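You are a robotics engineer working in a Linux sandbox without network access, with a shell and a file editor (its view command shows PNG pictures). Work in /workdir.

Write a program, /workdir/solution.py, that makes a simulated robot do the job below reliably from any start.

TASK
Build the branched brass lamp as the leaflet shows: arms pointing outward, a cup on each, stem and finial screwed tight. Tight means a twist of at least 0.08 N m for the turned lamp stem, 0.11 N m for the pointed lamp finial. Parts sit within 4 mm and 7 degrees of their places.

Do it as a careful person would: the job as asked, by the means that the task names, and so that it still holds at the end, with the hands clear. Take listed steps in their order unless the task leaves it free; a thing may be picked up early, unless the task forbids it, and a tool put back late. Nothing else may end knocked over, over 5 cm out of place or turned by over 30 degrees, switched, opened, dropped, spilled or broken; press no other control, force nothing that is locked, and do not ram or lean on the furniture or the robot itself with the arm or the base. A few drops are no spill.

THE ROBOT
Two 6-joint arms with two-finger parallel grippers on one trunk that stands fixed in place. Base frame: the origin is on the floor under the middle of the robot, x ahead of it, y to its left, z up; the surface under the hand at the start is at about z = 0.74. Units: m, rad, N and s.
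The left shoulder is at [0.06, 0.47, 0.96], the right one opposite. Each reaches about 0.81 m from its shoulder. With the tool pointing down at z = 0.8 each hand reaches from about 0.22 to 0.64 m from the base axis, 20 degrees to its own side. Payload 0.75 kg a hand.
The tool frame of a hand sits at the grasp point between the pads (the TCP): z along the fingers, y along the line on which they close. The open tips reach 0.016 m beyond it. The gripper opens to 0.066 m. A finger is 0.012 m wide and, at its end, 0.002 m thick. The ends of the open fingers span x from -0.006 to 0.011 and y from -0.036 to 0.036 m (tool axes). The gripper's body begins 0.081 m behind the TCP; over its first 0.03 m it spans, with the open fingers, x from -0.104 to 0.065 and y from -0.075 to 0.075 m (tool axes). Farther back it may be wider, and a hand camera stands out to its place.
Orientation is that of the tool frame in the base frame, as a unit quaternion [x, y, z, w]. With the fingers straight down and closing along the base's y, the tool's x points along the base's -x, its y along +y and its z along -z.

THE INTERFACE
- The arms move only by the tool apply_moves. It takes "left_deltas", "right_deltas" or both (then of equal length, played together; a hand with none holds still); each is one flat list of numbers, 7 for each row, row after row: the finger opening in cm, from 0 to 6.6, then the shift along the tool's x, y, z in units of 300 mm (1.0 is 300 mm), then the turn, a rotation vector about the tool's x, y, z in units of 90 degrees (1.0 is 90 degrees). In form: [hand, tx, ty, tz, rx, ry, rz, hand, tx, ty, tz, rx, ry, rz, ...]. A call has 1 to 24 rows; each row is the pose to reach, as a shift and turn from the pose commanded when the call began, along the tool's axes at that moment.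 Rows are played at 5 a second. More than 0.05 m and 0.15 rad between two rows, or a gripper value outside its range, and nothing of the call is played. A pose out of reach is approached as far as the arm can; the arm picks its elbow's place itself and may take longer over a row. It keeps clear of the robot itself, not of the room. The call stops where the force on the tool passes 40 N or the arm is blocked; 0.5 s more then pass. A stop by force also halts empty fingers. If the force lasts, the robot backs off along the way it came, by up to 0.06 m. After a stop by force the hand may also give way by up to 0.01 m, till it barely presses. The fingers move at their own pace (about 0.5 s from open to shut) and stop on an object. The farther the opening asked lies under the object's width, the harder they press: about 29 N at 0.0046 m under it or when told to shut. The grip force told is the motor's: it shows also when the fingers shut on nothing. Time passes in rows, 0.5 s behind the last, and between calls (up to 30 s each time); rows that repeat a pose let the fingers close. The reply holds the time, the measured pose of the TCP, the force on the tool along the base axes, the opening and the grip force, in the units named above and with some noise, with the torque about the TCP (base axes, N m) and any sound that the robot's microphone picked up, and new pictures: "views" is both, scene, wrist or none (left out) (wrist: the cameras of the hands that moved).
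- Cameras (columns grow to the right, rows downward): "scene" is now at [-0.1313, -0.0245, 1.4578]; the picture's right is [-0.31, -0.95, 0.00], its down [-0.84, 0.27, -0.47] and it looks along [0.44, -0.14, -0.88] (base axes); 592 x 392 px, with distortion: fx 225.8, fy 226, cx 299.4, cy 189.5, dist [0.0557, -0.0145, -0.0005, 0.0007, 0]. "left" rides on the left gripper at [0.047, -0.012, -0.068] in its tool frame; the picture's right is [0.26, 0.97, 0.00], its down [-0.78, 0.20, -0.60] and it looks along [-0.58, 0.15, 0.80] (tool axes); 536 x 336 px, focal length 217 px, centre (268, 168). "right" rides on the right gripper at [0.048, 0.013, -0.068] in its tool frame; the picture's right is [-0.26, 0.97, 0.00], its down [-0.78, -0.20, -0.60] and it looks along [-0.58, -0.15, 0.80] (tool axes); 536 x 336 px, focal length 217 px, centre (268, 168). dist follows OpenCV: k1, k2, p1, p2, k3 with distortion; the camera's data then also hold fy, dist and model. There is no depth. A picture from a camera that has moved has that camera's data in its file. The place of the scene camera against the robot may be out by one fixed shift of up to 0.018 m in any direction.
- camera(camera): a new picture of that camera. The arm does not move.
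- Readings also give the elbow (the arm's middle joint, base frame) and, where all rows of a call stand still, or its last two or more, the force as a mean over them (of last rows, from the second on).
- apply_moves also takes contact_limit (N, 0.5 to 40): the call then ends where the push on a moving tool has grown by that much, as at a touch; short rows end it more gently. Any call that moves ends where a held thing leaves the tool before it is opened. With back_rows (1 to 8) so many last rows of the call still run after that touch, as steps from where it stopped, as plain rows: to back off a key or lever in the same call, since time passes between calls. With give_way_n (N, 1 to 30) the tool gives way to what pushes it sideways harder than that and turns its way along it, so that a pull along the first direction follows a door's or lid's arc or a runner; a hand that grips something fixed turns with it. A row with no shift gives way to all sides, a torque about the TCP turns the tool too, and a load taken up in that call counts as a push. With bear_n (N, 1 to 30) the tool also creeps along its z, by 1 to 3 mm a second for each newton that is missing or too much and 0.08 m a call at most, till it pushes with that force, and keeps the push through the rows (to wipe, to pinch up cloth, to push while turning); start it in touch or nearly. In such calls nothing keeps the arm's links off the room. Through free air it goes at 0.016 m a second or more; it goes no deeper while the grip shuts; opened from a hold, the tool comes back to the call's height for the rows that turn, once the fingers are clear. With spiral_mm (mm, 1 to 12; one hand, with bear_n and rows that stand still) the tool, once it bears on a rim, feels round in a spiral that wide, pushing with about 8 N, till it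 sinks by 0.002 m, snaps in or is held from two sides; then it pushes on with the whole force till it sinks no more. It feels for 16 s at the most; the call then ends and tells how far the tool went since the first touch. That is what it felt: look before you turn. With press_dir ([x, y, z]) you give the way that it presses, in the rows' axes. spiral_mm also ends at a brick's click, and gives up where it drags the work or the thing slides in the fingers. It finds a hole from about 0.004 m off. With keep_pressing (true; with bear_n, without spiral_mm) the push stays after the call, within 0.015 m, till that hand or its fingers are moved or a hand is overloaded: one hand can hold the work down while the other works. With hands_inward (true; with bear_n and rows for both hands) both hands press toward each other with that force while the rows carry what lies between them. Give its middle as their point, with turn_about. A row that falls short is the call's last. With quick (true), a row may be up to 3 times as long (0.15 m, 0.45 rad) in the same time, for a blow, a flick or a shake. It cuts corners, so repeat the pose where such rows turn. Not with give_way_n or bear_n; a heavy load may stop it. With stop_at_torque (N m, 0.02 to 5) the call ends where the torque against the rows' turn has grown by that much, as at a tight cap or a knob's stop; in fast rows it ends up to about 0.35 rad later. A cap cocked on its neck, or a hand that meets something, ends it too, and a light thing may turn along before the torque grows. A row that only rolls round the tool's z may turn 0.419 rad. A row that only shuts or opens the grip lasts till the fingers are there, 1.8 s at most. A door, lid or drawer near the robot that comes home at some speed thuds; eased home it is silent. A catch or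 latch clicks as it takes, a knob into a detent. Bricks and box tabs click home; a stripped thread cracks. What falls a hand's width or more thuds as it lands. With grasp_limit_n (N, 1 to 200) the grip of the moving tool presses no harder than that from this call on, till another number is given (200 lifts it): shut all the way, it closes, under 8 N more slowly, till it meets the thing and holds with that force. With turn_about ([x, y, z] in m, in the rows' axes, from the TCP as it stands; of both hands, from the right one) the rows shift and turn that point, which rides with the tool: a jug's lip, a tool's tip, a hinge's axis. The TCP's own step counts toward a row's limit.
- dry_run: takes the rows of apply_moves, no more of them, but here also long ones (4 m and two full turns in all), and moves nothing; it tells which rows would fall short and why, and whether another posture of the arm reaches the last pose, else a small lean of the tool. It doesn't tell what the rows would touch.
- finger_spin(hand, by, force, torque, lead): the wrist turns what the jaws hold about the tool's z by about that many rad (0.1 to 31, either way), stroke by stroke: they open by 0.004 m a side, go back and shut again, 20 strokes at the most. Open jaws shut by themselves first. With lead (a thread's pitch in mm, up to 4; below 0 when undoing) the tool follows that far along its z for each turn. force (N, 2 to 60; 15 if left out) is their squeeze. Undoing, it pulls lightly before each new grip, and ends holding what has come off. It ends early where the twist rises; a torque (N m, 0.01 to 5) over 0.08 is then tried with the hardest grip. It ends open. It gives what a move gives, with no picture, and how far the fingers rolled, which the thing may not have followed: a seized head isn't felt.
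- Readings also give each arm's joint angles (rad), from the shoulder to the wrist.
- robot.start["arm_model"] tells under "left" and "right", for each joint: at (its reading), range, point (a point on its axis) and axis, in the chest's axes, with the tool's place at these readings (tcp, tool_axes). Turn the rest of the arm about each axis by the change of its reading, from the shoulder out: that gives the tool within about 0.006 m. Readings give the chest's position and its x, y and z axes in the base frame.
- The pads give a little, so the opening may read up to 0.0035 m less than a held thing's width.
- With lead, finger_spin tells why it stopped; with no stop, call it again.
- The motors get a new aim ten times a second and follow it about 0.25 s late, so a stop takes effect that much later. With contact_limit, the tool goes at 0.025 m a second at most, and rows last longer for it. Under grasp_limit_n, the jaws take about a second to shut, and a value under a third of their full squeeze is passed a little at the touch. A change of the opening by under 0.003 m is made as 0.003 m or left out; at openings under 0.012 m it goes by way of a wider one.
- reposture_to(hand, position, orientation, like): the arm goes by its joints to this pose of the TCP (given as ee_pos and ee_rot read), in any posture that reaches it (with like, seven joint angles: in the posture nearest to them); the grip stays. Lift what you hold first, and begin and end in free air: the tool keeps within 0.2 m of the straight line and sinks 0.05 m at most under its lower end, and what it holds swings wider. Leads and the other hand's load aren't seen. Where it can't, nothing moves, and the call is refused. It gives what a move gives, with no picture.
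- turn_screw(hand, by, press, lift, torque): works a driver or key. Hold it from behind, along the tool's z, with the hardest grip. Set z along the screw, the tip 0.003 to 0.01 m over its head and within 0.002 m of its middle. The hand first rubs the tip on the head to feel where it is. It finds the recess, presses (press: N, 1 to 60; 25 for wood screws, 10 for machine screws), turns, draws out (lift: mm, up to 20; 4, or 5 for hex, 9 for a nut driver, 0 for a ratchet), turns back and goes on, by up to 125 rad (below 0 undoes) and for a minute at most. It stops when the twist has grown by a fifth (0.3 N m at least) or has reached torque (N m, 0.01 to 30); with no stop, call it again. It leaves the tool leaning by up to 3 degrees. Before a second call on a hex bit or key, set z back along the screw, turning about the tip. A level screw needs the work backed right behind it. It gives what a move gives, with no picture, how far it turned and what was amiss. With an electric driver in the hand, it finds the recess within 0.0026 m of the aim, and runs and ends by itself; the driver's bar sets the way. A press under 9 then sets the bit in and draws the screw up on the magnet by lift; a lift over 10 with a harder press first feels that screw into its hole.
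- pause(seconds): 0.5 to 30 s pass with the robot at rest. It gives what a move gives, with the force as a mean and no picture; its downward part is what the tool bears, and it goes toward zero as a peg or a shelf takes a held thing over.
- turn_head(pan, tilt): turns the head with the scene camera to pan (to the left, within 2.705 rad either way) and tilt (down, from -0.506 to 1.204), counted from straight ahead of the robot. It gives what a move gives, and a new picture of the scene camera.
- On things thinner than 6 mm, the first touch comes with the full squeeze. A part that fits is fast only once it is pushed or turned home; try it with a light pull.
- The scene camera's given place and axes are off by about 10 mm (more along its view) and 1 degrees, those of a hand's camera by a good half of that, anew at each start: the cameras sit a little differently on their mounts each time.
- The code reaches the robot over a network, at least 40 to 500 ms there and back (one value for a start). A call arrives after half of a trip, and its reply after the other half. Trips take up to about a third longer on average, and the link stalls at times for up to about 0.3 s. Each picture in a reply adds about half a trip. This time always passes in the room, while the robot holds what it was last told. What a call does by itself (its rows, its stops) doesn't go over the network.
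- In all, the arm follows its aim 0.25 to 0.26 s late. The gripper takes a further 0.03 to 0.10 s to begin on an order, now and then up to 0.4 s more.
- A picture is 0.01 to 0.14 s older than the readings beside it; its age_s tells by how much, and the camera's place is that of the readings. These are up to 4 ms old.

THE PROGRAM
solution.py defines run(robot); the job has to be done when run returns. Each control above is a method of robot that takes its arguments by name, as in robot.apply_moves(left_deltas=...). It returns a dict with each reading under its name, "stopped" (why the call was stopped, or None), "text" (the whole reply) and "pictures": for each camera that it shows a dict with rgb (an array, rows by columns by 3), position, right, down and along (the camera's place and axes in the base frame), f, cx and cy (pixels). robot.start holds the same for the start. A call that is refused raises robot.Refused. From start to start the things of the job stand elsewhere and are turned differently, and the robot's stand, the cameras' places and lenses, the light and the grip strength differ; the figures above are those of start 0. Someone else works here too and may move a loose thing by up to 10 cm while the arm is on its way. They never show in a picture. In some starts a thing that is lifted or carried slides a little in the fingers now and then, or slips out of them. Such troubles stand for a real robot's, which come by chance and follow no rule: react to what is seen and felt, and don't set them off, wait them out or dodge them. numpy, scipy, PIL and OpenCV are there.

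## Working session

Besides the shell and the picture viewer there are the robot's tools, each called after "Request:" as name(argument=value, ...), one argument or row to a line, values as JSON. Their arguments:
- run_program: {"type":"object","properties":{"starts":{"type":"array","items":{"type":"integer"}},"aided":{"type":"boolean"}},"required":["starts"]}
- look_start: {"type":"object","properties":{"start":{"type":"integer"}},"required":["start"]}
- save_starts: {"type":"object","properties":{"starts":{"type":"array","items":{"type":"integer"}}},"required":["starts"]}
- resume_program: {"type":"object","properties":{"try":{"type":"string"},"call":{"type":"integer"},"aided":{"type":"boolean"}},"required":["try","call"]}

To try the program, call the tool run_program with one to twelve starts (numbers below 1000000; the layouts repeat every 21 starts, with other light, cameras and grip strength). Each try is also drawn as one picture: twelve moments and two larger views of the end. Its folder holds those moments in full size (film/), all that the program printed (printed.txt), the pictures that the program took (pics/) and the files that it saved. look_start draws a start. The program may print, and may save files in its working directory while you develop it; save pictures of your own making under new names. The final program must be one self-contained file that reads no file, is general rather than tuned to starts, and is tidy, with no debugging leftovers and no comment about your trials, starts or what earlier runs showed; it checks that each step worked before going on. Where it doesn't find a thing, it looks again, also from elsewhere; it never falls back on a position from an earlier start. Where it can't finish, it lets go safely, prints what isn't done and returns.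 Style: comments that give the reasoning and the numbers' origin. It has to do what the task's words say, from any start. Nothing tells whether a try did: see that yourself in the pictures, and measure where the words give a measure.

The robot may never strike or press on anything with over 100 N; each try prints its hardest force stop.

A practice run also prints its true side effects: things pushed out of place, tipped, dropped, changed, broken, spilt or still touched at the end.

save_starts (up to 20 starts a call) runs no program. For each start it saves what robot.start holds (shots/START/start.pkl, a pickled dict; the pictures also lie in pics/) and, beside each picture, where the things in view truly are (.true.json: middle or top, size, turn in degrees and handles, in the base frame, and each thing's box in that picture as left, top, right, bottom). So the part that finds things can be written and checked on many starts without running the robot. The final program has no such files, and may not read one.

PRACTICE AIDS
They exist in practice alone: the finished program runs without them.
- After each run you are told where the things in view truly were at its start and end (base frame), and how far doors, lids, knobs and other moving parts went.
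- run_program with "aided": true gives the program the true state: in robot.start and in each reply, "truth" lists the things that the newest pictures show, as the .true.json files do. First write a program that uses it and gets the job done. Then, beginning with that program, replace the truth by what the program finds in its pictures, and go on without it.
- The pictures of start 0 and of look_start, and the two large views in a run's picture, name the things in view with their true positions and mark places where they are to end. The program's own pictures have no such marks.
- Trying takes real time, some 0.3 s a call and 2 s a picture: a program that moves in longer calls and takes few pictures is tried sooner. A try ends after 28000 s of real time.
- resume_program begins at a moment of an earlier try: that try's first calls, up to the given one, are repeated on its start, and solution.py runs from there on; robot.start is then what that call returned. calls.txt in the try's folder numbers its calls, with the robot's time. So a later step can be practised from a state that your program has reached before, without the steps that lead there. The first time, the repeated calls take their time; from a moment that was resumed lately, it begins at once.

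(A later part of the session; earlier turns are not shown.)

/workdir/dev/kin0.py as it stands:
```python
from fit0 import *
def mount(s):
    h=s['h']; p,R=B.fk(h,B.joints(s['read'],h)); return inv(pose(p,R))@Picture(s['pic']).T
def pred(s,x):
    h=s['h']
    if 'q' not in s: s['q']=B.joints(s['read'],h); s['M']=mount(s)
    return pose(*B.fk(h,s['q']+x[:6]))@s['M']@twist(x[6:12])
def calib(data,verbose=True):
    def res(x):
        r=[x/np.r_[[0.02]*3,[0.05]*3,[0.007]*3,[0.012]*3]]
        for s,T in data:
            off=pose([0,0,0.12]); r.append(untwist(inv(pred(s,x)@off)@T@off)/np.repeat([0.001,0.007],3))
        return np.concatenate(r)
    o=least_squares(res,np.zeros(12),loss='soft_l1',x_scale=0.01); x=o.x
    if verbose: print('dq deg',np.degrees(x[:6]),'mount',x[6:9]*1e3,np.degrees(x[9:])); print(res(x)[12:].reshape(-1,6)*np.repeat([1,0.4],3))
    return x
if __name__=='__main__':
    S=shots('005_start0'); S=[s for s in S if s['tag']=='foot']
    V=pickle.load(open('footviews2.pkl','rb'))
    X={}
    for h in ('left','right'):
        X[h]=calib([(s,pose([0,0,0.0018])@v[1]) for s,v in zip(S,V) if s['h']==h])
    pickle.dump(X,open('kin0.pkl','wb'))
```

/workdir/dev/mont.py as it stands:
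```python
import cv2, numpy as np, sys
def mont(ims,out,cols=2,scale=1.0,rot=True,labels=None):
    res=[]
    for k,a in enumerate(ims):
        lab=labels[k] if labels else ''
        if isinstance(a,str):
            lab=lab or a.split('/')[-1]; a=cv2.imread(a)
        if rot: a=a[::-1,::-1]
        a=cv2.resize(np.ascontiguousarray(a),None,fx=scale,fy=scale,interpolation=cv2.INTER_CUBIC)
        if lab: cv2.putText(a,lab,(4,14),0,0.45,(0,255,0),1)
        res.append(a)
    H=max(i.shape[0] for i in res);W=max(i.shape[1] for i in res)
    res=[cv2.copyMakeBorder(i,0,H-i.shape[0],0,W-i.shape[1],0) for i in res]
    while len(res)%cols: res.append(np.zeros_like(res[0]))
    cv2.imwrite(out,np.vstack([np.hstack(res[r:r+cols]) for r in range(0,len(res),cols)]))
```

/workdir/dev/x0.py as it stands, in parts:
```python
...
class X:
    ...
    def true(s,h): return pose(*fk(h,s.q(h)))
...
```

```bash
cd /workdir/dev && cat vis0.py && cat fit0.py && cat ld.py && cat m_parts.py
```

```text
import numpy as np, cv2
from scipy.spatial.transform import Rotation as Rot
from scipy.ndimage import map_coordinates

def pose(p=(0,0,0),R=np.eye(3)):
    T=np.eye(4); T[:3,:3]=R; T[:3,3]=p; return T
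def inv(T):
    return pose(-T[:3,:3].T@T[:3,3],T[:3,:3].T)
def carry(T,X): return X@T[:3,:3].T+T[:3,3]
def twist(d): return pose(d[:3],Rot.from_rotvec(d[3:]).as_matrix())
def untwist(T): return np.r_[T[:3,3],Rot.from_matrix(T[:3,:3]).as_rotvec()]
def unit(v): return v/np.maximum(np.linalg.norm(v,axis=-1,keepdims=True),1e-12)

class Mesh:
    def __init__(s,*lofts,sharp=30,mute=()):
        V=[];Q=[];E=[];EF=[];nv=nq=0
        for no,rings in enumerate(list(lofts)+list(mute)):
            K,n,_=rings.shape
            k,i=[a.ravel() for a in np.mgrid[:K-1,:n]]; j=(i+1)%n
            V.append(rings.reshape(-1,3)/1000)
            Q.append(nv+np.c_[k*n+i,k*n+j,(k+1)*n+j,(k+1)*n+i])
            if no<len(lofts):
                E.append(nv+np.c_[k*n+j,(k+1)*n+j]); EF.append(nq+np.c_[k*n+i,k*n+j])
                m=k>0
                E.append(nv+np.c_[k*n+i,k*n+j][m]); EF.append(nq+np.c_[(k-1)*n+i,k*n+i][m])
            nv+=K*n; nq+=(K-1)*n
        s.V,s.Q,s.E,s.EF=[np.concatenate(a) for a in (V,Q,E,EF)]
        C=s.V[s.Q]; s.mid=C.mean(1); s.N=unit(np.cross(C[:,2]-C[:,0],C[:,3]-C[:,1]))
        s.sharp=(s.N[s.EF[:,0]]*s.N[s.EF[:,1]]).sum(1)<np.cos(np.radians(sharp))
    def facing(s,eye): return ((eye-s.mid)*s.N).sum(1)>0
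    def edges(s,eye,f,gap):
        face=s.facing(eye)[s.EF]; rim=face[:,0]!=face[:,1]
        e=np.flatnonzero(rim|(s.sharp&face.all(1)))
        a,b=s.V[s.E[e,0]],s.V[s.E[e,1]]
        px=f*np.linalg.norm(unit(a-eye)-unit(b-eye),axis=1)
        end=np.cumsum(px); at=np.arange(gap/2,end[-1],gap); k=np.searchsorted(end,at)
        t=1-(end[k]-at)/px[k]
        return e[k],t,rim[e[k]]
    def points(s,e,t,V=None):
        V=s.V if V is None else V
        a,b=V[s.E[e,0]],V[s.E[e,1]]
        return a+(b-a)*t[:,None],unit(b-a)
    def hides(s,eye,X,slack=0.0012):
        q=s.Q[s.facing(eye)]; tri=s.V[np.r_[q[:,[0,1,2]],q[:,[0,2,3]]]]-eye
        a,b,c=tri[:,0],tri[:,1],tri[:,2]
        n=np.stack([np.cross(b,a),np.cross(c,b),np.cross(a,c)]); vol=(n[0]*c).sum(1)
        ok=vol>1e-14; n=n[:,ok]; vol=vol[ok]
        d=X-eye; L=np.linalg.norm(d,axis=1); d=d/L[:,None]
        w=[d@m.T for m in n]
        return ((w[0]>0)&(w[1]>0)&(w[2]>0)&((w[0]+w[1]+w[2])*(L-slack)[:,None]>vol)).any(1)

def turned(profile,n=48,at=(0,0),turn=0.,wave=None,lobes=0):
    P=np.array(profile,float); a=turn+np.arange(n)*2*np.pi/n
    r=P[:,:1]*np.ones(n)
    if wave is not None: r=r+np.outer(wave,np.cos(lobes*(a-turn)))
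    return np.stack([at[0]+r*np.cos(a),at[1]+r*np.sin(a),P[:,1:]*np.ones(n)],-1)
def square(profile,at,turn=0.):
    return turned([(r*2**.5,z) for r,z in profile],4,at,turn+np.pi/4)
def block(x0,x1,y0,y1,z0,z1):
    c=np.array([[x0,y0],[x1,y0],[x1,y1],[x0,y1]],float); m=np.tile(c.mean(0),(4,1))
    return np.array([np.c_[xy,np.full(4,z)] for xy,z in((m,z0),(c,z0),(c,z1),(m,z1))])

class Picture:
    def __init__(s,pic):
        s.rgb=pic['rgb']; s.f=pic['f']; s.c=np.array([pic['cx'],pic['cy']])-0.5
        U,_,Vt=np.linalg.svd(np.array([pic['right'],pic['down'],pic['along']]).T)
        s.T=pose(pic['position'],U@Vt)
        g=cv2.GaussianBlur(s.rgb.astype(np.float32),(0,0),0.7); x=np.log(g+12); s.soft=g
        s.yellow=2*x[...,1]-x[...,0]-x[...,2]
        s.feat=np.stack([np.sqrt(g.mean(2)+4)/8,s.yellow*1.2,(x[...,2]-x[...,0])*0.6],-1)
        s.free=np.ones(s.rgb.shape[:2],bool)
    def project(s,X): return X[...,:2]/X[...,2:]*s.f+s.c
    def inside(s,uv,m=3):
        H,W=s.free.shape; ok=(uv[:,0]>m)&(uv[:,0]<W-1-m)&(uv[:,1]>m)&(uv[:,1]<H-1-m)
        i=np.rint(uv[ok]).astype(int); ok[ok]=s.free[i[:,1],i[:,0]]; return ok
    def sample(s,img,uv):
        sh=uv.shape[:-1]; u=uv.reshape(sh[0],-1,2).astype(np.float32)
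        return cv2.remap(img,u,None,cv2.INTER_LINEAR,borderMode=cv2.BORDER_REPLICATE).reshape(sh+img.shape[2:])
    def seek(s,uv,nrm,reach):
        o=np.arange(-np.ceil(reach)-2,np.ceil(reach)+2.1,0.5); tan=nrm[:,::-1]*[1,-1]
        P=uv[:,None,None]+o[None,:,None,None]*nrm[:,None,None]+np.array([-1,0,1.])[None,None,:,None]*tan[:,None,None]
        F=s.sample(s.feat,P).mean(2); G=np.linalg.norm(F[:,2:]-F[:,:-2],axis=2); o=o[1:-1]
        peak=(G[:,3:-3]>=G[:,2:-4])&(G[:,3:-3]>G[:,4:-2])
        val=np.minimum(G[:,3:-3],0.15)*peak*np.exp(-0.5*(o[3:-3]/(0.6*reach))**2)
        k=val.argmax(1)+3; i=np.arange(len(k))
        w=np.clip((G[i,k]-0.02)/0.06,0,1)*(val.max(1)>0)
        C=s.sample(s.soft,P).mean(2); D=(C[:,2:]-C[:,:-2])[i[:,None],k[:,None]+np.arange(-3,4)]
        g=(D*unit(D[:,3:4])).sum(2); j=g[:,1:-1].argmax(1)+1
        a,b,c=g[i,j-1],g[i,j],g[i,j+1]
        off=o[k+j-3]+np.clip(0.25*(a-c)/np.minimum(a-2*b+c,-1e-9),-0.5,0.5)
        return np.where(w>0,off,0),w

def outline(pic,scene,gap=3.0):
    """scene: list of (mesh, T camera<-mesh)"""
    out=[]
    for mesh,T in scene:
        eye=inv(T)[:3,3]; e,t,rim=mesh.edges(eye,pic.f,gap)
        X,D=mesh.points(e,t); C=carry(T,X); ok=C[:,2]>0.02
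        ok[ok]=pic.inside(pic.project(C[ok]))
        for m2,T2 in scene:
            if ok.any(): I=inv(T2); ok[ok]=~m2.hides(I[:3,3],carry(I,C[ok]))
        C=C[ok]; uv=pic.project(C); tan=unit(pic.project(C+D[ok]@T[:3,:3].T*1e-4)-uv)
        out.append(dict(e=e[ok],t=t[ok],rim=rim[ok],X=X[ok],uv=uv,n=tan[:,::-1]*[1,-1]))
    return out
def draw(pic,scene,scale=3,crop=True,gap=1.5,pad=15):
    O=outline(pic,scene,gap); uv=np.concatenate([o['uv'] for o in O]); rim=np.concatenate([o['rim'] for o in O])
    im=pic.rgb[...,::-1]; lo=np.zeros(2,int)
    if crop and len(uv):
        lo=np.maximum(uv.min(0).astype(int)-pad,0); hi=uv.max(0).astype(int)+pad; im=im[lo[1]:hi[1],lo[0]:hi[0]]
    if scale<0: scale=-scale/max(im.shape[:2])
    im=cv2.resize(np.ascontiguousarray(im),None,fx=scale,fy=scale,interpolation=cv2.INTER_CUBIC)
    for p,r in zip(uv,rim):
        q=np.rint((p-lo+0.5)*scale-0.5).astype(int); cv2.circle(im,(q[0],q[1]),1,(255,255,0) if r else (255,0,128),-1)
    return im
from ld import *
from scipy.optimize import least_squares
def crop(s,box,scale,step=10):
    im=s['pic']['rgb'][...,::-1]; x0,y0,x1,y1=box
    a=cv2.resize(np.ascontiguousarray(im[y0:y1,x0:x1]),None,fx=scale,fy=scale,interpolation=cv2.INTER_CUBIC)
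    for x in range((x0//step+1)*step,x1,step):
        X=int((x-x0+0.5)*scale); cv2.line(a,(X,0),(X,5),(0,255,0),1)
        if x%(2*step)==0: cv2.putText(a,str(x),(X-12,18),0,0.4,(0,255,0),1)
    for y in range((y0//step+1)*step,y1,step):
        Y=int((y-y0+0.5)*scale); cv2.line(a,(0,Y),(5,Y),(0,255,0),1)
        if y%(2*step)==0: cv2.putText(a,str(y),(7,Y+4),0,0.4,(0,255,0),1)
    return a
def rectify(pic,Tw_cam,origin,ex,ey,rng,ppm):
    """resample the picture on a plane; rng in mm"""
    x0,x1,y0,y1=rng
    xs=np.arange(x0,x1,1/ppm); ys=np.arange(y1,y0,-1/ppm); X,Y=np.meshgrid(xs,ys)
    P=np.array(origin)+X[...,None]*np.array(ex)/1e3+Y[...,None]*np.array(ey)/1e3
    uv=pic.project(carry(inv(Tw_cam),P)).astype(np.float32)
    a=cv2.remap(np.ascontiguousarray(pic.rgb[...,::-1]),uv,None,cv2.INTER_CUBIC)
    for x in range(int(np.ceil(x0/5))*5,int(x1),5):
        u=int((x-x0)*ppm)
        if x%10==0: cv2.putText(a,str(x),(u-8,12),0,0.4,(0,255,0),1)
        for y in range(int(np.ceil(y0/5))*5,int(y1),5):
            v=int((y1-y)*ppm); cv2.circle(a,(u,v),1,(255,128,0) if (x%10 or y%10) else (0,255,0),-1)
    for y in range(int(np.ceil(y0/10))*10,int(y1),10): cv2.putText(a,str(y),(0,int((y1-y)*ppm)+4),0,0.4,(0,255,0),1)
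    return a
def darkmask(pic):
    g=cv2.GaussianBlur(pic.rgb.astype(np.float32),(0,0),1); x=np.log(g+12)
    m=((x[...,0]-x[...,2]<0.3)&(g.mean(2)<105))|(g.mean(2)<30)
    m=cv2.morphologyEx(m.astype(np.uint8),cv2.MORPH_OPEN,np.ones((3,3)))
    n,lab,st,_=cv2.connectedComponentsWithStats(m); m=np.isin(lab,[i for i in range(1,n) if st[i,4]>3000])
    pic.free=cv2.dilate(m.astype(np.uint8),np.ones((7,7)))==0
def shift_search(pic,O,reach):
    uv=np.concatenate([o['uv'] for o in O]); n=np.concatenate([o['n'] for o in O]); w=np.concatenate([np.where(o['rim'],1,0.5) for o in O])
    gx=cv2.Sobel(pic.feat,cv2.CV_32F,1,0)/8; gy=cv2.Sobel(pic.feat,cv2.CV_32F,0,1)/8
    k=np.rint(np.arctan2(n[:,1],n[:,0])/np.pi*12).astype(int)%12
    acc=np.zeros((2*reach+1,)*2,np.float32)
    for b in range(12):
        c,s=np.cos(b*np.pi/12),np.sin(b*np.pi/12)
        G=np.clip(np.linalg.norm(gx*c+gy*s,axis=2)-np.linalg.norm(gy*c-gx*s,axis=2),0,0.06)*pic.free
        G=np.pad(cv2.GaussianBlur(cv2.dilate(G.astype(np.float32),np.ones((3,3))),(0,0),1),reach)
        for (u,v),ww in zip(np.rint(uv[k==b]).astype(int),w[k==b]): acc+=ww*G[v:v+2*reach+1,u:u+2*reach+1]
    i=np.unravel_index(acc.argmax(),acc.shape); return np.array([i[1],i[0]])-reach
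def fitcam(pic,scene,T,reaches=(8,6,4,3,2,2),search=0,sig=(0.01,0.06),Tp=None):
    """scene in world; returns world<-camera"""
    if search:
        O=outline(pic,[(m,inv(T)@W) for m,W in scene]); d=shift_search(pic,O,search)
        T=T@twist(np.r_[0,0,0,d[1]/pic.f,-d[0]/pic.f,0])
    Tp=T if Tp is None else Tp
    for reach in reaches:
        O=outline(pic,[(m,inv(T)@W) for m,W in scene])
        X=np.concatenate([carry(W,o['X']) for o,(m,W) in zip(O,scene)]); uv=np.concatenate([o['uv'] for o in O]); n=np.concatenate([o['n'] for o in O])
        off,w=pic.seek(uv,n,reach); tgt=uv+n*off[:,None]
        res=lambda d: ((pic.project(carry(inv(T@twist(d)),X))-tgt)*n).sum(1)
        r0=res(np.zeros(6)); J=np.array([(res(e*1e-6)-r0)/1e-6 for e in np.eye(6)]).T
        L=np.diag(np.repeat(1/np.array(sig)**2,3)); d=np.zeros(6); e=untwist(inv(Tp)@T)
        for it in range(6):
            ww=w/(1+((r0+J@d)/(0.3*reach))**2)/(reach)**2
            d=-np.linalg.solve(J.T@(J*ww[:,None])+L,J.T@(ww*r0)+L@e)
        T=T@twist(d)
    r=r0+J@d
    return T,(w*(abs(r)<1)).sum()/len(r)
def W(x,y,z,yaw): return pose([x,y,z],B.Rz(np.radians(yaw)))
def fitdims(build,par,free,views,reaches=(3,2,2,2),sig=1.5):
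    """build(par)->list of (mesh,W); views: list of [pic,T]"""
    par=dict(par); p0=dict(par)
    for reach in reaches:
        scene=build(par); alt=[build({**par,k:par[k]+0.01}) for k in free]
        nP=len(free); N=nP+6*len(views); Js=[];rs=[];ws=[]
        for i,v in enumerate(views):
            pic,T=v; O=outline(pic,[(m,inv(T)@Wd) for m,Wd in scene],2)
            pts=lambda sc: np.concatenate([carry(Wd,m.points(o['e'],o['t'])[0]) for o,(m,Wd) in zip(O,sc)])
            X=pts(scene); uv=np.concatenate([o['uv'] for o in O]); n=np.concatenate([o['n'] for o in O])
            off,w=pic.seek(uv,n,reach); tgt=uv+n*off[:,None]
            res=lambda d,X: ((pic.project(carry(inv(T@twist(d)),X))-tgt)*n).sum(1)
            r0=res(np.zeros(6),X); J=np.zeros((len(r0),N))
            J[:,nP+6*i:nP+6*i+6]=np.array([(res(e*1e-6,X)-r0)/1e-6 for e in np.eye(6)]).T
            for j,sc in enumerate(alt): J[:,j]=(res(np.zeros(6),pts(sc))-r0)/0.01
            Js.append(J); rs.append(r0); ws.append(w)
        J=np.vstack(Js); r0=np.concatenate(rs); w=np.concatenate(ws)
        L=np.diag(np.r_[np.full(nP,1/sig**2),np.tile(np.repeat([1/0.005**2,1/0.03**2],3),len(views))]); e=np.r_[[par[k]-p0[k] for k in free],np.zeros(N-nP)]; d=np.zeros(N)
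        for it in range(8):
            ww=w/(1+((r0+J@d)/(0.25*reach))**2)/1.0
            H=J.T@(J*ww[:,None])+L; d=-np.linalg.solve(H,J.T@(ww*r0)+L@e)
        for j,k in enumerate(free): par[k]+=d[j]
        for i,v in enumerate(views): v[1]=v[1]@twist(d[nP+6*i:nP+6*i+6])
    sd=np.sqrt(np.diag(np.linalg.inv(H)))
    print('  '.join(f'{k}={par[k]:.2f}({sd[j]:.2f})' for j,k in enumerate(free)),' inl',(w*(abs(r0+J@d)<0.7)).mean().round(2))
    return par
import pickle, sys, json
sys.path.insert(0,'/workdir/dev')
from mont import *
from vis0 import *
import base as B
def shots(run):
    L=pickle.load(open(f'/workdir/runs/{run}/log.pkl','rb')); out=[]; last=None
    for n,k,o in L:
        if 'time' in o: last=o
        if n.startswith('camera'):
            h=k['camera']; out.append(dict(tag=n.split(':')[1],h=h,pic=o['pictures'][h],read=last,truth=o.get('truth'),run=run))
    return out
from kin0 import *
from scipy.interpolate import CubicSpline
X=pickle.load(open('kin0.pkl','rb'))
def views_of(run,idx,name,pick=None):
    S=shots(run); V=[]
    for i in idx:
        s=S[i]; T=pred(s,X[s['h']]); pic=Picture(s['pic']); darkmask(pic)
        ts=[t for t in s['truth'] if name in t['name']]
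        t=(pick or (lambda ts:max(ts,key=lambda t:t['centre'][2])))(ts)
        Wd=W(*(np.array(t['centre'])-[0,0,t['size'][2]/2]),t['yaw']); V.append([pic,inv(Wd)@T])
    return V
def prof(p,key,n): return [(p[f'{key}r{i}'],p[f'{key}z{i}']) for i in range(n)]
def pack(key,P): return {f'{key}{a}{i}':v for i,q in enumerate(P) for a,v in zip('rz',q)}
I=np.eye(4)
def fit(build,par,free,V,name,show,search=8):
    for v in V: v[1],q=fitcam(v[0],build(par),v[1],search=search,sig=(0.003,0.015),reaches=(4,3,2,2))
    par=fitdims(build,par,free,V,(3,2,2,2,2),sig=1.0)
    return par,[draw(V[i][0],[(m,inv(V[i][1])@w) for m,w in build(par)],-390,gap=2.5,pad=6) for i in show]
if __name__=='__main__':
    ims=[]
    stem=lambda p:[(Mesh(turned([(0,0)]+prof(p,'',10)+[(p['rod'],p['z9']),(p['rod'],99),(p['rod']-1,100),(0,100)],40),sharp=50),I)]
    par=dict(pack('',[(12.5,0),(12.3,3),(7.7,17),(12.5,27),(12.5,40),(11,46),(7,52),(7.3,59),(12.3,64.5),(12.5,67)]),rod=3.9)
    V=views_of('005_start0',(8,9,10),'turned')+views_of('008_start0',(0,5),'turned')+views_of('006_start0',(7,8,9,10),'turned')
    par,im=fit(stem,par,[k for k in par if k not in('z0','r4')],V,'stem',(1,4,6,8)); ims+=im
    fin=lambda p:[(Mesh(turned([(0,0)]+prof(p,'',7)+[(0,54)],40),sharp=50),I)]
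    par=pack('',[(11.5,0),(11,4),(6.5,16),(11.5,21.5),(11.5,32),(6,43),(0.8,54)])
    V=views_of('005_start0',(8,11,12),'finial')+views_of('017_start0',(11,12,14,15,16,18),'finial')
    par,im=fit(fin,par,[k for k in par if k not in('z0','z6','z5')],V,'fin',(1,3,5,7)); ims+=im
    def cup(p):
        P=[(0,0)]+prof(p,'',6)+[(p['r5']-p['t'],p['z5']),(p['r4']-p['t'],p['z4']+1),(0,14)]
        return [(Mesh(turned(P,48,turn=np.radians(p['ph']),wave=[0,0,0,0,0,p['w4'],p['w5'],p['w5'],p['w4'],0],lobes=12),sharp=50),I)]
    near=lambda ts:max(ts,key=lambda t:t['centre'][1]+10*t['centre'][2])
    par=dict(pack('',[(13,0),(13,2),(9.8,7.5),(10.5,11),(20.5,17),(23.7,30)]),t=2,w4=0.,w5=0.,ph=0)
    V=views_of('018_start0',(0,1,2,3,4,5),'cup',near)+views_of('005_start0',(32,),'cup',near)
    par,im=fit(cup,par,[k for k in par if k not in('z0','z5','ph')],V,'cup',(0,1,4,6)); ims+=im
    def dish(p):
        P=[(0,0),(12,0),(p['r1'],p['z1']),(p['r2'],p['z2']),(p['r2']-p['t'],p['z2']),(p['r3'],p['z3']),(p['rb'],p['zb']),(p['rb'],22),(p['rh'],22),(p['rh'],10),(0,10)]
        a=np.arange(60)*2*np.pi/60; rings=turned(P,60,turn=np.radians(p['ph']))
        k=p['w1']*np.cos(5*a)+p['w2']*np.cos(10*a)
        for i in (3,4): rings[i,:,:2]*=(1+k/P[i][0])[:,None]
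        return [(Mesh(rings,sharp=50),I)]
    par=dict(r1=36,z1=4.5,r2=41,z2=15,t=2,r3=33,z3=6.5,rb=11,zb=5,rh=4.4,w1=0,w2=0,ph=0)
    V=views_of('005_start0',(13,14),'dish')+views_of('017_start0',(1,2,3,4,5,6,10),'dish')
    par,im=fit(dish,par,[k for k in par if k not in('ph',)],V,'dish',(0,1,3,6)); ims+=im
    mont(ims,'/workdir/view/a.png',4,1)
```

```bash
cd /workdir/dev && cat kin0.py && cat m_foot.py && cat t7.py && cat x1.py && cat mont.py sh.py mk.sh && cat t9.py
```

```text
from fit0 import *
def mount(s):
    h=s['h']; p,R=B.fk(h,B.joints(s['read'],h)); return inv(pose(p,R))@Picture(s['pic']).T
def pred(s,x):
    h=s['h']
    if 'q' not in s: s['q']=B.joints(s['read'],h); s['M']=mount(s)
    return pose(*B.fk(h,s['q']+x[:6]))@s['M']@twist(x[6:12])
def calib(data,verbose=True):
    def res(x):
        r=[x/np.r_[[0.02]*3,[0.05]*3,[0.007]*3,[0.012]*3]]
        for s,T in data:
            off=pose([0,0,0.12]); r.append(untwist(inv(pred(s,x)@off)@T@off)/np.repeat([0.001,0.007],3))
        return np.concatenate(r)
    o=least_squares(res,np.zeros(12),loss='soft_l1',x_scale=0.01); x=o.x
    if verbose: print('dq deg',np.degrees(x[:6]),'mount',x[6:9]*1e3,np.degrees(x[9:])); print(res(x)[12:].reshape(-1,6)*np.repeat([1,0.4],3))
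    return x
if __name__=='__main__':
    S=shots('005_start0'); S=[s for s in S if s['tag']=='foot']
    V=pickle.load(open('footviews2.pkl','rb'))
    X={}
    for h in ('left','right'):
        X[h]=calib([(s,pose([0,0,0.0018])@v[1]) for s,v in zip(S,V) if s['h']==h])
    pickle.dump(X,open('kin0.pkl','wb'))
from fit0 import *
S=shots('005_start0'); S=[s for s in S if s['tag']=='foot']
def foot(p):
    L=[turned([(0,0),(p['R'],0),(p['R'],p['h0']),(0,p['h0'])],72),
       turned([(0,p['zb']),(p['rh'],p['zb']),(p['rh'],p['zh']),(0,p['zh'])]),
       turned([(0,70),(p['rs'],70),(p['rs'],p['zs']-1),(p['rs']-1,p['zs']),(0,p['zs'])],24,)]
    for k in range(3):
        a=k*2*np.pi/3; at=p['d']*np.array([np.cos(a),np.sin(a)])
        L.append(square([(0,p['sb']),(p['so'],p['sb']),(p['so'],p['st']),(p['si'],p['st']),(p['si'],p['sb']+3),(0,p['sb']+3)],at,a))
    return [(Mesh(*L,sharp=50,mute=[turned([(0,2),(50,4),(28,24),(10,42),(10,55),(0,55)],24)]),W(0.445,-0.034,0.74,p['yaw']))]
par=dict(R=64,h0=4,zb=53,rh=15,zh=77,rs=4,zs=87,d=22,sb=52,so=7.5,st=76,si=4.5,yaw=14)
if __name__=='__main__':
    V=pickle.load(open('footviews.pkl','rb'))
    V[3][1]=V[3][0].T@inv(V[2][0].T)@V[2][1]
    for v in V: v[1],q=fitcam(v[0],foot(par),v[1],search=10); print(q)
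    par=fitdims(foot,par,[k for k in par if k not in('R','yaw')],V,(4,3,3,2,2,2))
    for v in V: v[1],q=fitcam(v[0],foot(par),v[1],search=10); print(q,untwist(inv(v[0].T)@v[1])*[1e3,1e3,1e3,57.3,57.3,57.3])
    par=fitdims(foot,par,[k for k in par if k not in('R','yaw')],V,(3,2,2,2))
    pickle.dump(V,open('footviews2.pkl','wb'))
    mont([draw(V[i][0],[(m,inv(V[i][1])@w) for m,w in foot(par)],-700,gap=2.5,pad=3) for i in (1,4,9,8)],'/workdir/view/a.png',2,1)
from m_fing import *
S=shots('004_start0')
M=np.array([[-0.2638,-0.7774,-0.571,0.0371],[0.9646,-0.2146,-0.1535,0.0087],[-0.0032,-0.5913,0.8065,-0.0588],[0,0,0,1]])
def finger(p,w):
    L=[]
    for sg in (1,-1):
        rings=[]
        for z,xa,xb,xc,xd,yi,yo in ((p['zt'],p['a0'],p['b0'],p['a0'],p['b0'],p['i0'],p['i0']+p['t0']),(-20,p['a1'],p['b1'],p['c1'],p['b1'],p['i1'],p['t1'])):
            r=np.array([[xa,yi,z],[xc,yo,z],[xd,yo,z],[xb,yi,z]],float); r[:,1]=(r[:,1]+w*500)*sg
            rings.append(r if sg>0 else r[::-1])
        L.append(np.array([np.tile(rings[1].mean(0),(4,1)),rings[1],rings[0],np.tile(rings[0].mean(0),(4,1))]))
    return L
fp=dict(zt=15.8,a0=7.5,b0=-2.3,i0=0,t0=0.7,a1=16,b1=-12,c1=14,i1=2,t1=16)
def out2(pic,m,T,gap=2):
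    o=outline(pic,[(m,inv(T))],gap)[0]; k=o['rim']&(o['X'][:,2]>-0.019); return {a:b[k] for a,b in o.items()}
views=[[Picture(s['pic']),s['read']['right_gripper_width'],0] for s in S[7:12]]; cams=[M]; noms=[mount(S[11])]
def solve(par,free,reaches,views):
    p0=dict(par)
    for reach in reaches:
        nP=len(free); N=nP+6*len(cams); Js=[];rs=[];ws=[]
        for pic,w,c in views:
            T=cams[c]; m=Mesh(*finger(par,w)); o=out2(pic,m,T); n=o['n']
            off,wt=pic.seek(o['uv'],n,reach); tgt=o['uv']+n*off[:,None]
            res=lambda d,X: ((pic.project(carry(inv(T@twist(d)),X))-tgt)*n).sum(1)
            r0=res(np.zeros(6),o['X']); J=np.zeros((len(r0),N))
            J[:,nP+6*c:nP+6*c+6]=np.array([(res(e*1e-6,o['X'])-r0)/1e-6 for e in np.eye(6)]).T
            for j,k in enumerate(free): J[:,j]=(res(np.zeros(6),Mesh(*finger({**par,k:par[k]+0.01},w)).points(o['e'],o['t'])[0])-r0)/0.01
            Js.append(J); rs.append(r0); ws.append(wt)
        J=np.vstack(Js); r0=np.concatenate(rs); w=np.concatenate(ws)
        L=np.diag(np.r_[np.full(nP,1/3**2),np.tile(np.repeat([1/0.006**2,1/0.01**2],3),len(cams))]); e=np.r_[[par[k]-p0[k] for k in free],np.concatenate([untwist(inv(a)@b) for a,b in zip(noms,cams)])]; d=np.zeros(N)
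        for it in range(8):
            ww=w/(1+((r0+J@d)/(0.25*reach))**2)/max(1,reach/3)**2
            H=J.T@(J*ww[:,None])+L; d=-np.linalg.solve(H,J.T@(ww*r0)+L@e)
        for j,k in enumerate(free): par[k]+=d[j]
        for i in range(len(cams)): cams[i]=cams[i]@twist(d[nP+6*i:nP+6*i+6])
    sd=np.sqrt(np.diag(np.linalg.inv(H)))
    print('  '.join(f'{k}={par[k]:.2f}({sd[j]:.2f})' for j,k in enumerate(free)),' inl',(w*(abs(r0+J@d)<0.7)).mean().round(2))
solve(fp,['a1','b1','c1','i1','t1'],(25,20,15,10,6,4,3),views)
solve(fp,list(fp),(4,3,2,2),views)
for i in range(20):
    s=pickle.load(open(f'/workdir/shots/{i}/start.pkl','rb'))
    for h in ('left','right'):
        pic=Picture(s['pictures'][h]); N=mount(dict(h=h,read=s,pic=s['pictures'][h])); m=Mesh(*finger(fp,0.0659))
        gx=cv2.Sobel(pic.feat,cv2.CV_32F,1,0)/8; gy=cv2.Sobel(pic.feat,cv2.CV_32F,0,1)/8
        dark=cv2.GaussianBlur(((pic.soft[...,0]-pic.soft[...,2]<0.3*pic.soft[...,0]+5)&(pic.soft.mean(2)<120)).astype(np.float32),(0,0),2)
        o=out2(pic,m,N,4); X=o['X']; D=m.points(o['e'],o['t'])[1]
        g=np.mgrid[-14:15:2,-14:15:2,-20:21:2].reshape(3,-1).T/1e3
        C=carry(inv(N),X)[None]-g[:,None]; uv=pic.project(C)
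        a=pic.sample(dark,uv+3*o['n'])-pic.sample(dark,uv-3*o['n']); n0=o['n']
        # outward sign from the face normals
        F=m.EF[o['e']]; nn=(m.N[F[:,0]]+m.N[F[:,1]]); ou=pic.project(carry(inv(N),X+nn*1e-4))-o['uv']; sg=np.sign((ou*n0).sum(1))
        sc=(-a*sg).mean(1); k=sc.argmax()
        cams.append(N@pose(g[k])); noms.append(N); views.append([pic,0.0659,len(cams)-1])
solve(fp,[],(8,6,4,3),views)
solve(fp,list(fp),(4,3,2,2,2),views)
E_=np.array([untwist(inv(a)@b) for a,b in zip(noms,cams)])*[1e3,1e3,1e3,57.3,57.3,57.3]
print(E_[:3]); print('left',E_[1::2].mean(0),E_[1::2].std(0)); print('right',E_[2::2].mean(0),E_[2::2].std(0)); print(abs(E_).max(0))
mont([draw(views[i][0],[(Mesh(*finger(fp,views[i][1])),inv(cams[views[i][2]]))],1.1,crop=False,gap=4) for i in (0,2,4,5,8,11,14,21,28)],'/workdir/view/a.png',3,1)
import pickle, os
np.set_printoptions(precision=4,suppress=True,linewidth=160)
OFF={'left':np.radians([-2.4289,-0.3318,0.5746,5.9653,0.4693,1.2498]),'right':np.radians([0.3418,0.0053,0.4477,-0.3377,-1.1006,3.0234])}
class LogLink(Link):
    def __init__(s,robot): super().__init__(robot); s.log=[('start',{},robot.start)]; s.tag=''
    def call(s,name,**k):
        o=super().call(name,**k); s.log.append((name+':'+s.tag,k,o)); return o
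CAM={'left':np.array([0.047,-0.012,-0.068]),'right':np.array([0.048,0.013,-0.068])}
ALONG={'left':np.array([-0.58,0.15,0.80]),'right':np.array([-0.58,-0.15,0.80])}
def tool(p,yaw=0,lean=0,toward=None): return hand_pose(p,yaw*DEG,lean*DEG,None if toward is None else toward*DEG)
def view(a,target,dist,yaw,lean):
    T=tool([0,0,0],yaw,lean); T[:3,3]=np.array(target)-T[:3,:3]@(CAM[a.side]+unit(ALONG[a.side])*dist); return T
def setup(robot):
    global link,L,R
    link=LogLink(robot); L=Arm(link,'left'); R=Arm(link,'right')
    for a in (L,R):
        a.offset=OFF[a.side]; a.opening=0 if robot.start[a.side+'_grasp_force']>5 else min(OPEN,a.width)
WATCH=[]
def show(a,tag,T=None):
    P=a.pose; o=link.reply; h=a.side
    e='' if T is None else f"err {np.round((P-T)[:3,3]*1e3,1)} deg {np.round(turn_of(P[:3,:3]@T[:3,:3].T)/DEG,1)}"
    print(f"{len(link.log)-1} {tag} {h[0]} t{o['time']:.0f}",np.round(P[:3,3]*1e3,1),e,'F',o[h+'_ft_force'],'Tz',o[h+'_wrist_torque'][2],'w',o[h+'_gripper_width'],o['stopped'] or '')
    ex=[l for l in o['text'].split('\n') if not l.startswith(('left','right','time','chest','head'))]
    if ex: print('    |',' | '.join(ex))
def shot(a,tag,*watch):
    link.tag=tag; o=link.call('camera',camera=a if isinstance(a,str) else a.side); link.tag=''
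    out=[]
    for t in o.get('truth',[]):
        if any(w in t['name'] for w in watch) and t['centre'][0]<globals().get('XMAX',9): print('      truth',t['name'].split()[-1],t['centre'],t['yaw'],t['tilt'],t['foot_top_z']); out.append(t)
    return out
def run(robot):
    setup(robot)
    try: main(robot)
    except Trouble as e: print('TROUBLE',e)
    finally: pickle.dump(link.log,open('log.pkl','wb'))
def roll(a,by,rate,pitch=0,**k):
    n=int(abs(by)/rate)+1
    rows=[np.r_[0,0,pitch*by/n*(j+1)/2/np.pi,0,0,by/n*(j+1)] for j in range(n)]
    out=a.apply(rows,**k)
    if out['stopped']: a.command=a.reading
    else:
        q=a.command.copy(); q[5]+=by*SENSE[a.side]; q2=backward(a.side,forward(a.side,q)@pose(rows[-1][:3])); q2[5]=q[5]; a.command=q2
    return out
def wound(a,T,to):
    return T@pose(axes=turn_z(to-SENSE[a.side]*backward(a.side,T)[5]+SENSE[a.side]*a.offset[5]))
import cv2, numpy as np, sys
def mont(ims,out,cols=2,scale=1.0,rot=True,labels=None):
    res=[]
    for k,a in enumerate(ims):
        lab=labels[k] if labels else ''
        if isinstance(a,str):
            lab=lab or a.split('/')[-1]; a=cv2.imread(a)
        if rot: a=a[::-1,::-1]
        a=cv2.resize(np.ascontiguousarray(a),None,fx=scale,fy=scale,interpolation=cv2.INTER_CUBIC)
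        if lab: cv2.putText(a,lab,(4,14),0,0.45,(0,255,0),1)
        res.append(a)
    H=max(i.shape[0] for i in res);W=max(i.shape[1] for i in res)
    res=[cv2.copyMakeBorder(i,0,H-i.shape[0],0,W-i.shape[1],0) for i in res]
    while len(res)%cols: res.append(np.zeros_like(res[0]))
    cv2.imwrite(out,np.vstack([np.hstack(res[r:r+cols]) for r in range(0,len(res),cols)]))
from ld import *
# usage: sh.py run cols scale [idx...]  ; crop=x0,y0,x1,y1 in upright picture
run,cols,scale=sys.argv[1],int(sys.argv[2]),float(sys.argv[3]); S=shots(run)
crop=[a for a in sys.argv[4:] if ',' in a]; idx=[int(a) for a in sys.argv[4:] if ',' not in a] or range(len(S))
ims=[S[i]['pic']['rgb'][...,::-1] for i in idx]; ims=[a if S[i]['h']=='scene' else a[::-1,::-1] for a,i in zip(ims,idx)]
if crop: x0,y0,x1,y1=map(int,crop[0].split(',')); ims=[a[y0:y1,x0:x1] for a in ims]
mont(ims,'/workdir/view/a.png',cols,scale,rot=False,labels=[f"{i} {S[i]['tag']}" for i in idx]); print([(i,s['h'][0],s['tag']) for i,s in enumerate(S)])
cd /workdir; cat dev/p1_geom.py dev/p2_arm.py dev/x1.py dev/$1 > solution.py; python3 -c "import ast;ast.parse(open('solution.py').read())"
from fit0 import *
def top(p,z=0.745,ppm=0.3):
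    ys=np.arange(0.75,-0.75,-0.001/ppm); xs=np.arange(0.92,0.15,-0.001/ppm); Y,X=np.meshgrid(ys,xs)
    P=np.stack([X,Y,np.full_like(X,z)],-1)-np.array(p['position']); R=np.array([p['right'],p['down'],p['along']])
    C=P@R.T; K=np.array([[p['f'],0,p['cx']-.5],[0,p['fy'],p['cy']-.5],[0,0,1]])
    uv=cv2.projectPoints(C.reshape(-1,3),np.zeros(3),np.zeros(3),K,np.array(p['dist'],float))[0].reshape(X.shape+(2,)).astype(np.float32)
    a=cv2.remap(np.ascontiguousarray(p['rgb'][...,::-1]),uv,None,cv2.INTER_CUBIC)
    for sy in(0.47,-0.47): cv2.circle(a,(int((0.75-sy)*1e3*ppm),int((0.92-0.06)*1e3*ppm)),int(590*ppm),(255,255,0),1)
    return a
if __name__=='__main__':
    ims=[top(pickle.load(open(f'/workdir/shots/{i}/start.pkl','rb'))['pictures']['scene'],ppm=0.27) for i in range(20)]
    mont(ims,'/workdir/view/a.png',4,1,rot=False,labels=[str(i) for i in range(20)])
```

View /workdir/start0/pics/000_scene.png

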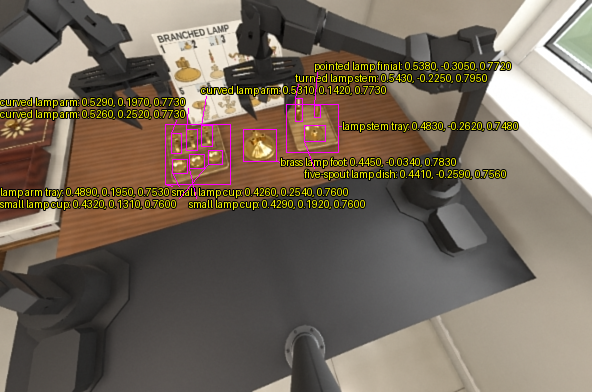

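```bash
cd /workdir/dev && python3 t9.py && python3 - <<'E'
import json,glob,numpy as np
for i in range(20):
    f=sorted(glob.glob(f'/workdir/shots/{i}/pics/*scene*.true.json'))[0]; d=json.load(open(f))
    L=d if isinstance(d,list) else d.get('things',d)
    o={}
    for t in L:
        o.setdefault(t['name'],[]).append(t)
    s=f'{i:2d} '
    for k in ('brass lamp foot','lamp arm tray','lamp stem tray','turned lamp stem','pointed lamp finial'):
        if k in o: t=o[k][0]; c=t['centre']; s+=f"{k.split()[-2][:4]+'-'+k.split()[-1][:4]} {c[0]:.3f},{c[1]:+.3f} {t['yaw']:6.1f} | "
    A=[np.hypot(t['centre'][0]-0.06,t['centre'][1]-0.47) for t in o.get('curved lamp arm',[])]
    s+=' armdist '+' '.join(f'{a:.2f}' for a in A)+' yaw '+' '.join(f"{t['yaw']:.0f}" for t in o.get('curved lamp arm',[]))
    print(s)
print(o.keys())
E
```

```text
 0 lamp-foot 0.445,-0.034  -77.0 | arm-tray 0.489,+0.195  -87.0 | stem-tray 0.483,-0.262  -94.0 | lamp-stem 0.543,-0.225  -94.0 | lamp-fini 0.538,-0.305  -94.0 |  armdist 0.51 0.54 0.57 yaw 3 3 3
 1 lamp-foot 0.444,-0.230 -107.0 | arm-tray 0.493,+0.014  -95.0 | stem-tray 0.493,-0.421  -90.0 | lamp-stem 0.552,-0.381  -90.0 | lamp-fini 0.551,-0.461  -90.0 |  armdist 0.63 0.66 0.70 yaw -5 -5 -5
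 2 lamp-foot 0.501,-0.017 -114.0 | arm-tray 0.542,+0.217  -95.0 | lamp-stem 0.575,-0.189  -71.0 | lamp-fini 0.600,-0.265  -71.0 |  armdist 0.56 0.58 0.60 yaw -5 -5 -5
 3 lamp-foot 0.536,-0.046 -106.0 | arm-tray 0.539,+0.197  -84.0 | stem-tray 0.546,-0.241  -92.0 | lamp-stem 0.606,-0.204  -92.0 | lamp-fini 0.603,-0.284  -92.0 |  armdist 0.56 0.58 0.62 yaw 6 6 6
 4 lamp-foot 0.468,-0.182  -77.0 | arm-tray 0.483,+0.066  -86.0 | stem-tray 0.489,-0.408  -91.0 | lamp-stem 0.548,-0.369  -91.0 | lamp-fini 0.546,-0.449  -91.0 |  armdist 0.57 0.61 0.65 yaw 4 4 4
 5 lamp-foot 0.449,-0.220  -69.0 | arm-tray 0.486,+0.003 -100.0 | stem-tray 0.481,-0.449  -66.0 | lamp-stem 0.517,-0.389  -66.0 | lamp-fini 0.550,-0.462  -66.0 |  armdist 0.63 0.66 0.70 yaw -10 -10 -10
 6 lamp-foot 0.471,-0.176  -81.0 | arm-tray 0.479,+0.072  -82.0 | stem-tray 0.488,-0.378  -89.0 | lamp-stem 0.545,-0.337  -89.0 | lamp-fini 0.547,-0.417  -89.0 |  armdist 0.56 0.60 0.65 yaw 8 8 8
 7 lamp-foot 0.533,-0.144  -56.0 | arm-tray 0.532,+0.129  -88.0 | stem-tray 0.534,-0.364  -89.0 | lamp-stem 0.592,-0.323  -89.0 | lamp-fini 0.593,-0.403  -89.0 |  armdist 0.58 0.61 0.65 yaw 2 2 2
 8 lamp-foot 0.528,-0.045  -79.0 | arm-tray 0.530,+0.163  -92.0 | stem-tray 0.539,-0.276  -79.0 | lamp-stem 0.588,-0.225  -79.0 | lamp-fini 0.604,-0.303  -79.0 |  armdist 0.57 0.60 0.62 yaw -2 -2 -2
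 9 lamp-foot 0.504,-0.013 -110.0 | arm-tray 0.529,+0.213  -81.0 | lamp-stem 0.592,-0.214  -90.0 | lamp-fini 0.592,-0.294  -90.0 |  armdist 0.54 0.57 0.60 yaw 9 9 9
10 lamp-foot 0.498,-0.126 -120.0 | arm-tray 0.529,+0.112  -94.0 | stem-tray 0.536,-0.368  -95.0 | lamp-stem 0.597,-0.333  -95.0 | lamp-fini 0.590,-0.413  -95.0 |  armdist 0.60 0.62 0.65 yaw -4 -4 -4
11 lamp-foot 0.511,-0.047  -74.0 | arm-tray 0.535,+0.173  -93.0 | stem-tray 0.540,-0.302  -97.0 | lamp-stem 0.602,-0.269  -97.0 | lamp-fini 0.593,-0.349  -97.0 |  armdist 0.57 0.59 0.62 yaw -3 -3 -3
12 lamp-foot 0.507,-0.033  -82.0 | arm-tray 0.531,+0.226  -82.0 | stem-tray 0.535,-0.221  -91.0 | lamp-stem 0.594,-0.182  -91.0 | lamp-fini 0.593,-0.262  -91.0 |  armdist 0.53 0.56 0.59 yaw 8 8 8
13 lamp-foot 0.531,-0.155  -82.0 | arm-tray 0.535,+0.051  -97.0 | stem-tray 0.535,-0.407  -90.0 | lamp-stem 0.593,-0.367  -90.0 | lamp-fini 0.593,-0.447  -90.0 |  armdist 0.64 0.67 0.70 yaw -7 -7 -7
14 lamp-foot 0.525,-0.008  -85.0 | arm-tray 0.532,+0.218  -87.0 | stem-tray 0.541,-0.243  -96.0 | lamp-stem 0.602,-0.209  -96.0 | lamp-fini 0.594,-0.288  -96.0 |  armdist 0.54 0.57 0.60 yaw 3 3 3
15 lamp-foot 0.500,-0.031  -70.0 | arm-tray 0.535,+0.220  -90.0 | lamp-stem 0.595,-0.201  -84.0 | lamp-fini 0.603,-0.281  -84.0 |  armdist 0.55 0.57 0.60 yaw 0 0 0
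16 lamp-foot 0.455,-0.148  -88.0 | arm-tray 0.482,+0.041  -88.0 | stem-tray 0.496,-0.377  -96.0 | lamp-stem 0.558,-0.343  -96.0 | lamp-fini 0.549,-0.423  -96.0 |  armdist 0.59 0.63 0.67 yaw 2 2 2
17 lamp-foot 0.462,-0.018 -100.0 | arm-tray 0.485,+0.220  -90.0 | stem-tray 0.486,-0.268  -90.0 | lamp-stem 0.543,-0.227  -90.0 | lamp-fini 0.544,-0.307  -90.0 |  armdist 0.50 0.53 0.56 yaw 0 0 0
18 lamp-foot 0.505,-0.170  -69.0 | stem-tray 0.543,-0.382  -85.0 | lamp-stem 0.598,-0.337  -85.0 | lamp-fini 0.605,-0.417  -85.0 |  armdist 0.61 0.65 0.69 yaw 6 6 6
19 lamp-foot 0.447,-0.146 -108.0 | arm-tray 0.485,+0.070  -90.0 | lamp-stem 0.544,-0.334  -81.0 | lamp-fini 0.556,-0.413  -81.0 |  armdist 0.58 0.61 0.65 yaw 0 0 0
dict_keys(['brass lamp foot', 'curved lamp arm', 'small lamp cup', 'five-spout lamp dish', 'turned lamp stem', 'pointed lamp finial', 'lamp arm tray'])
```

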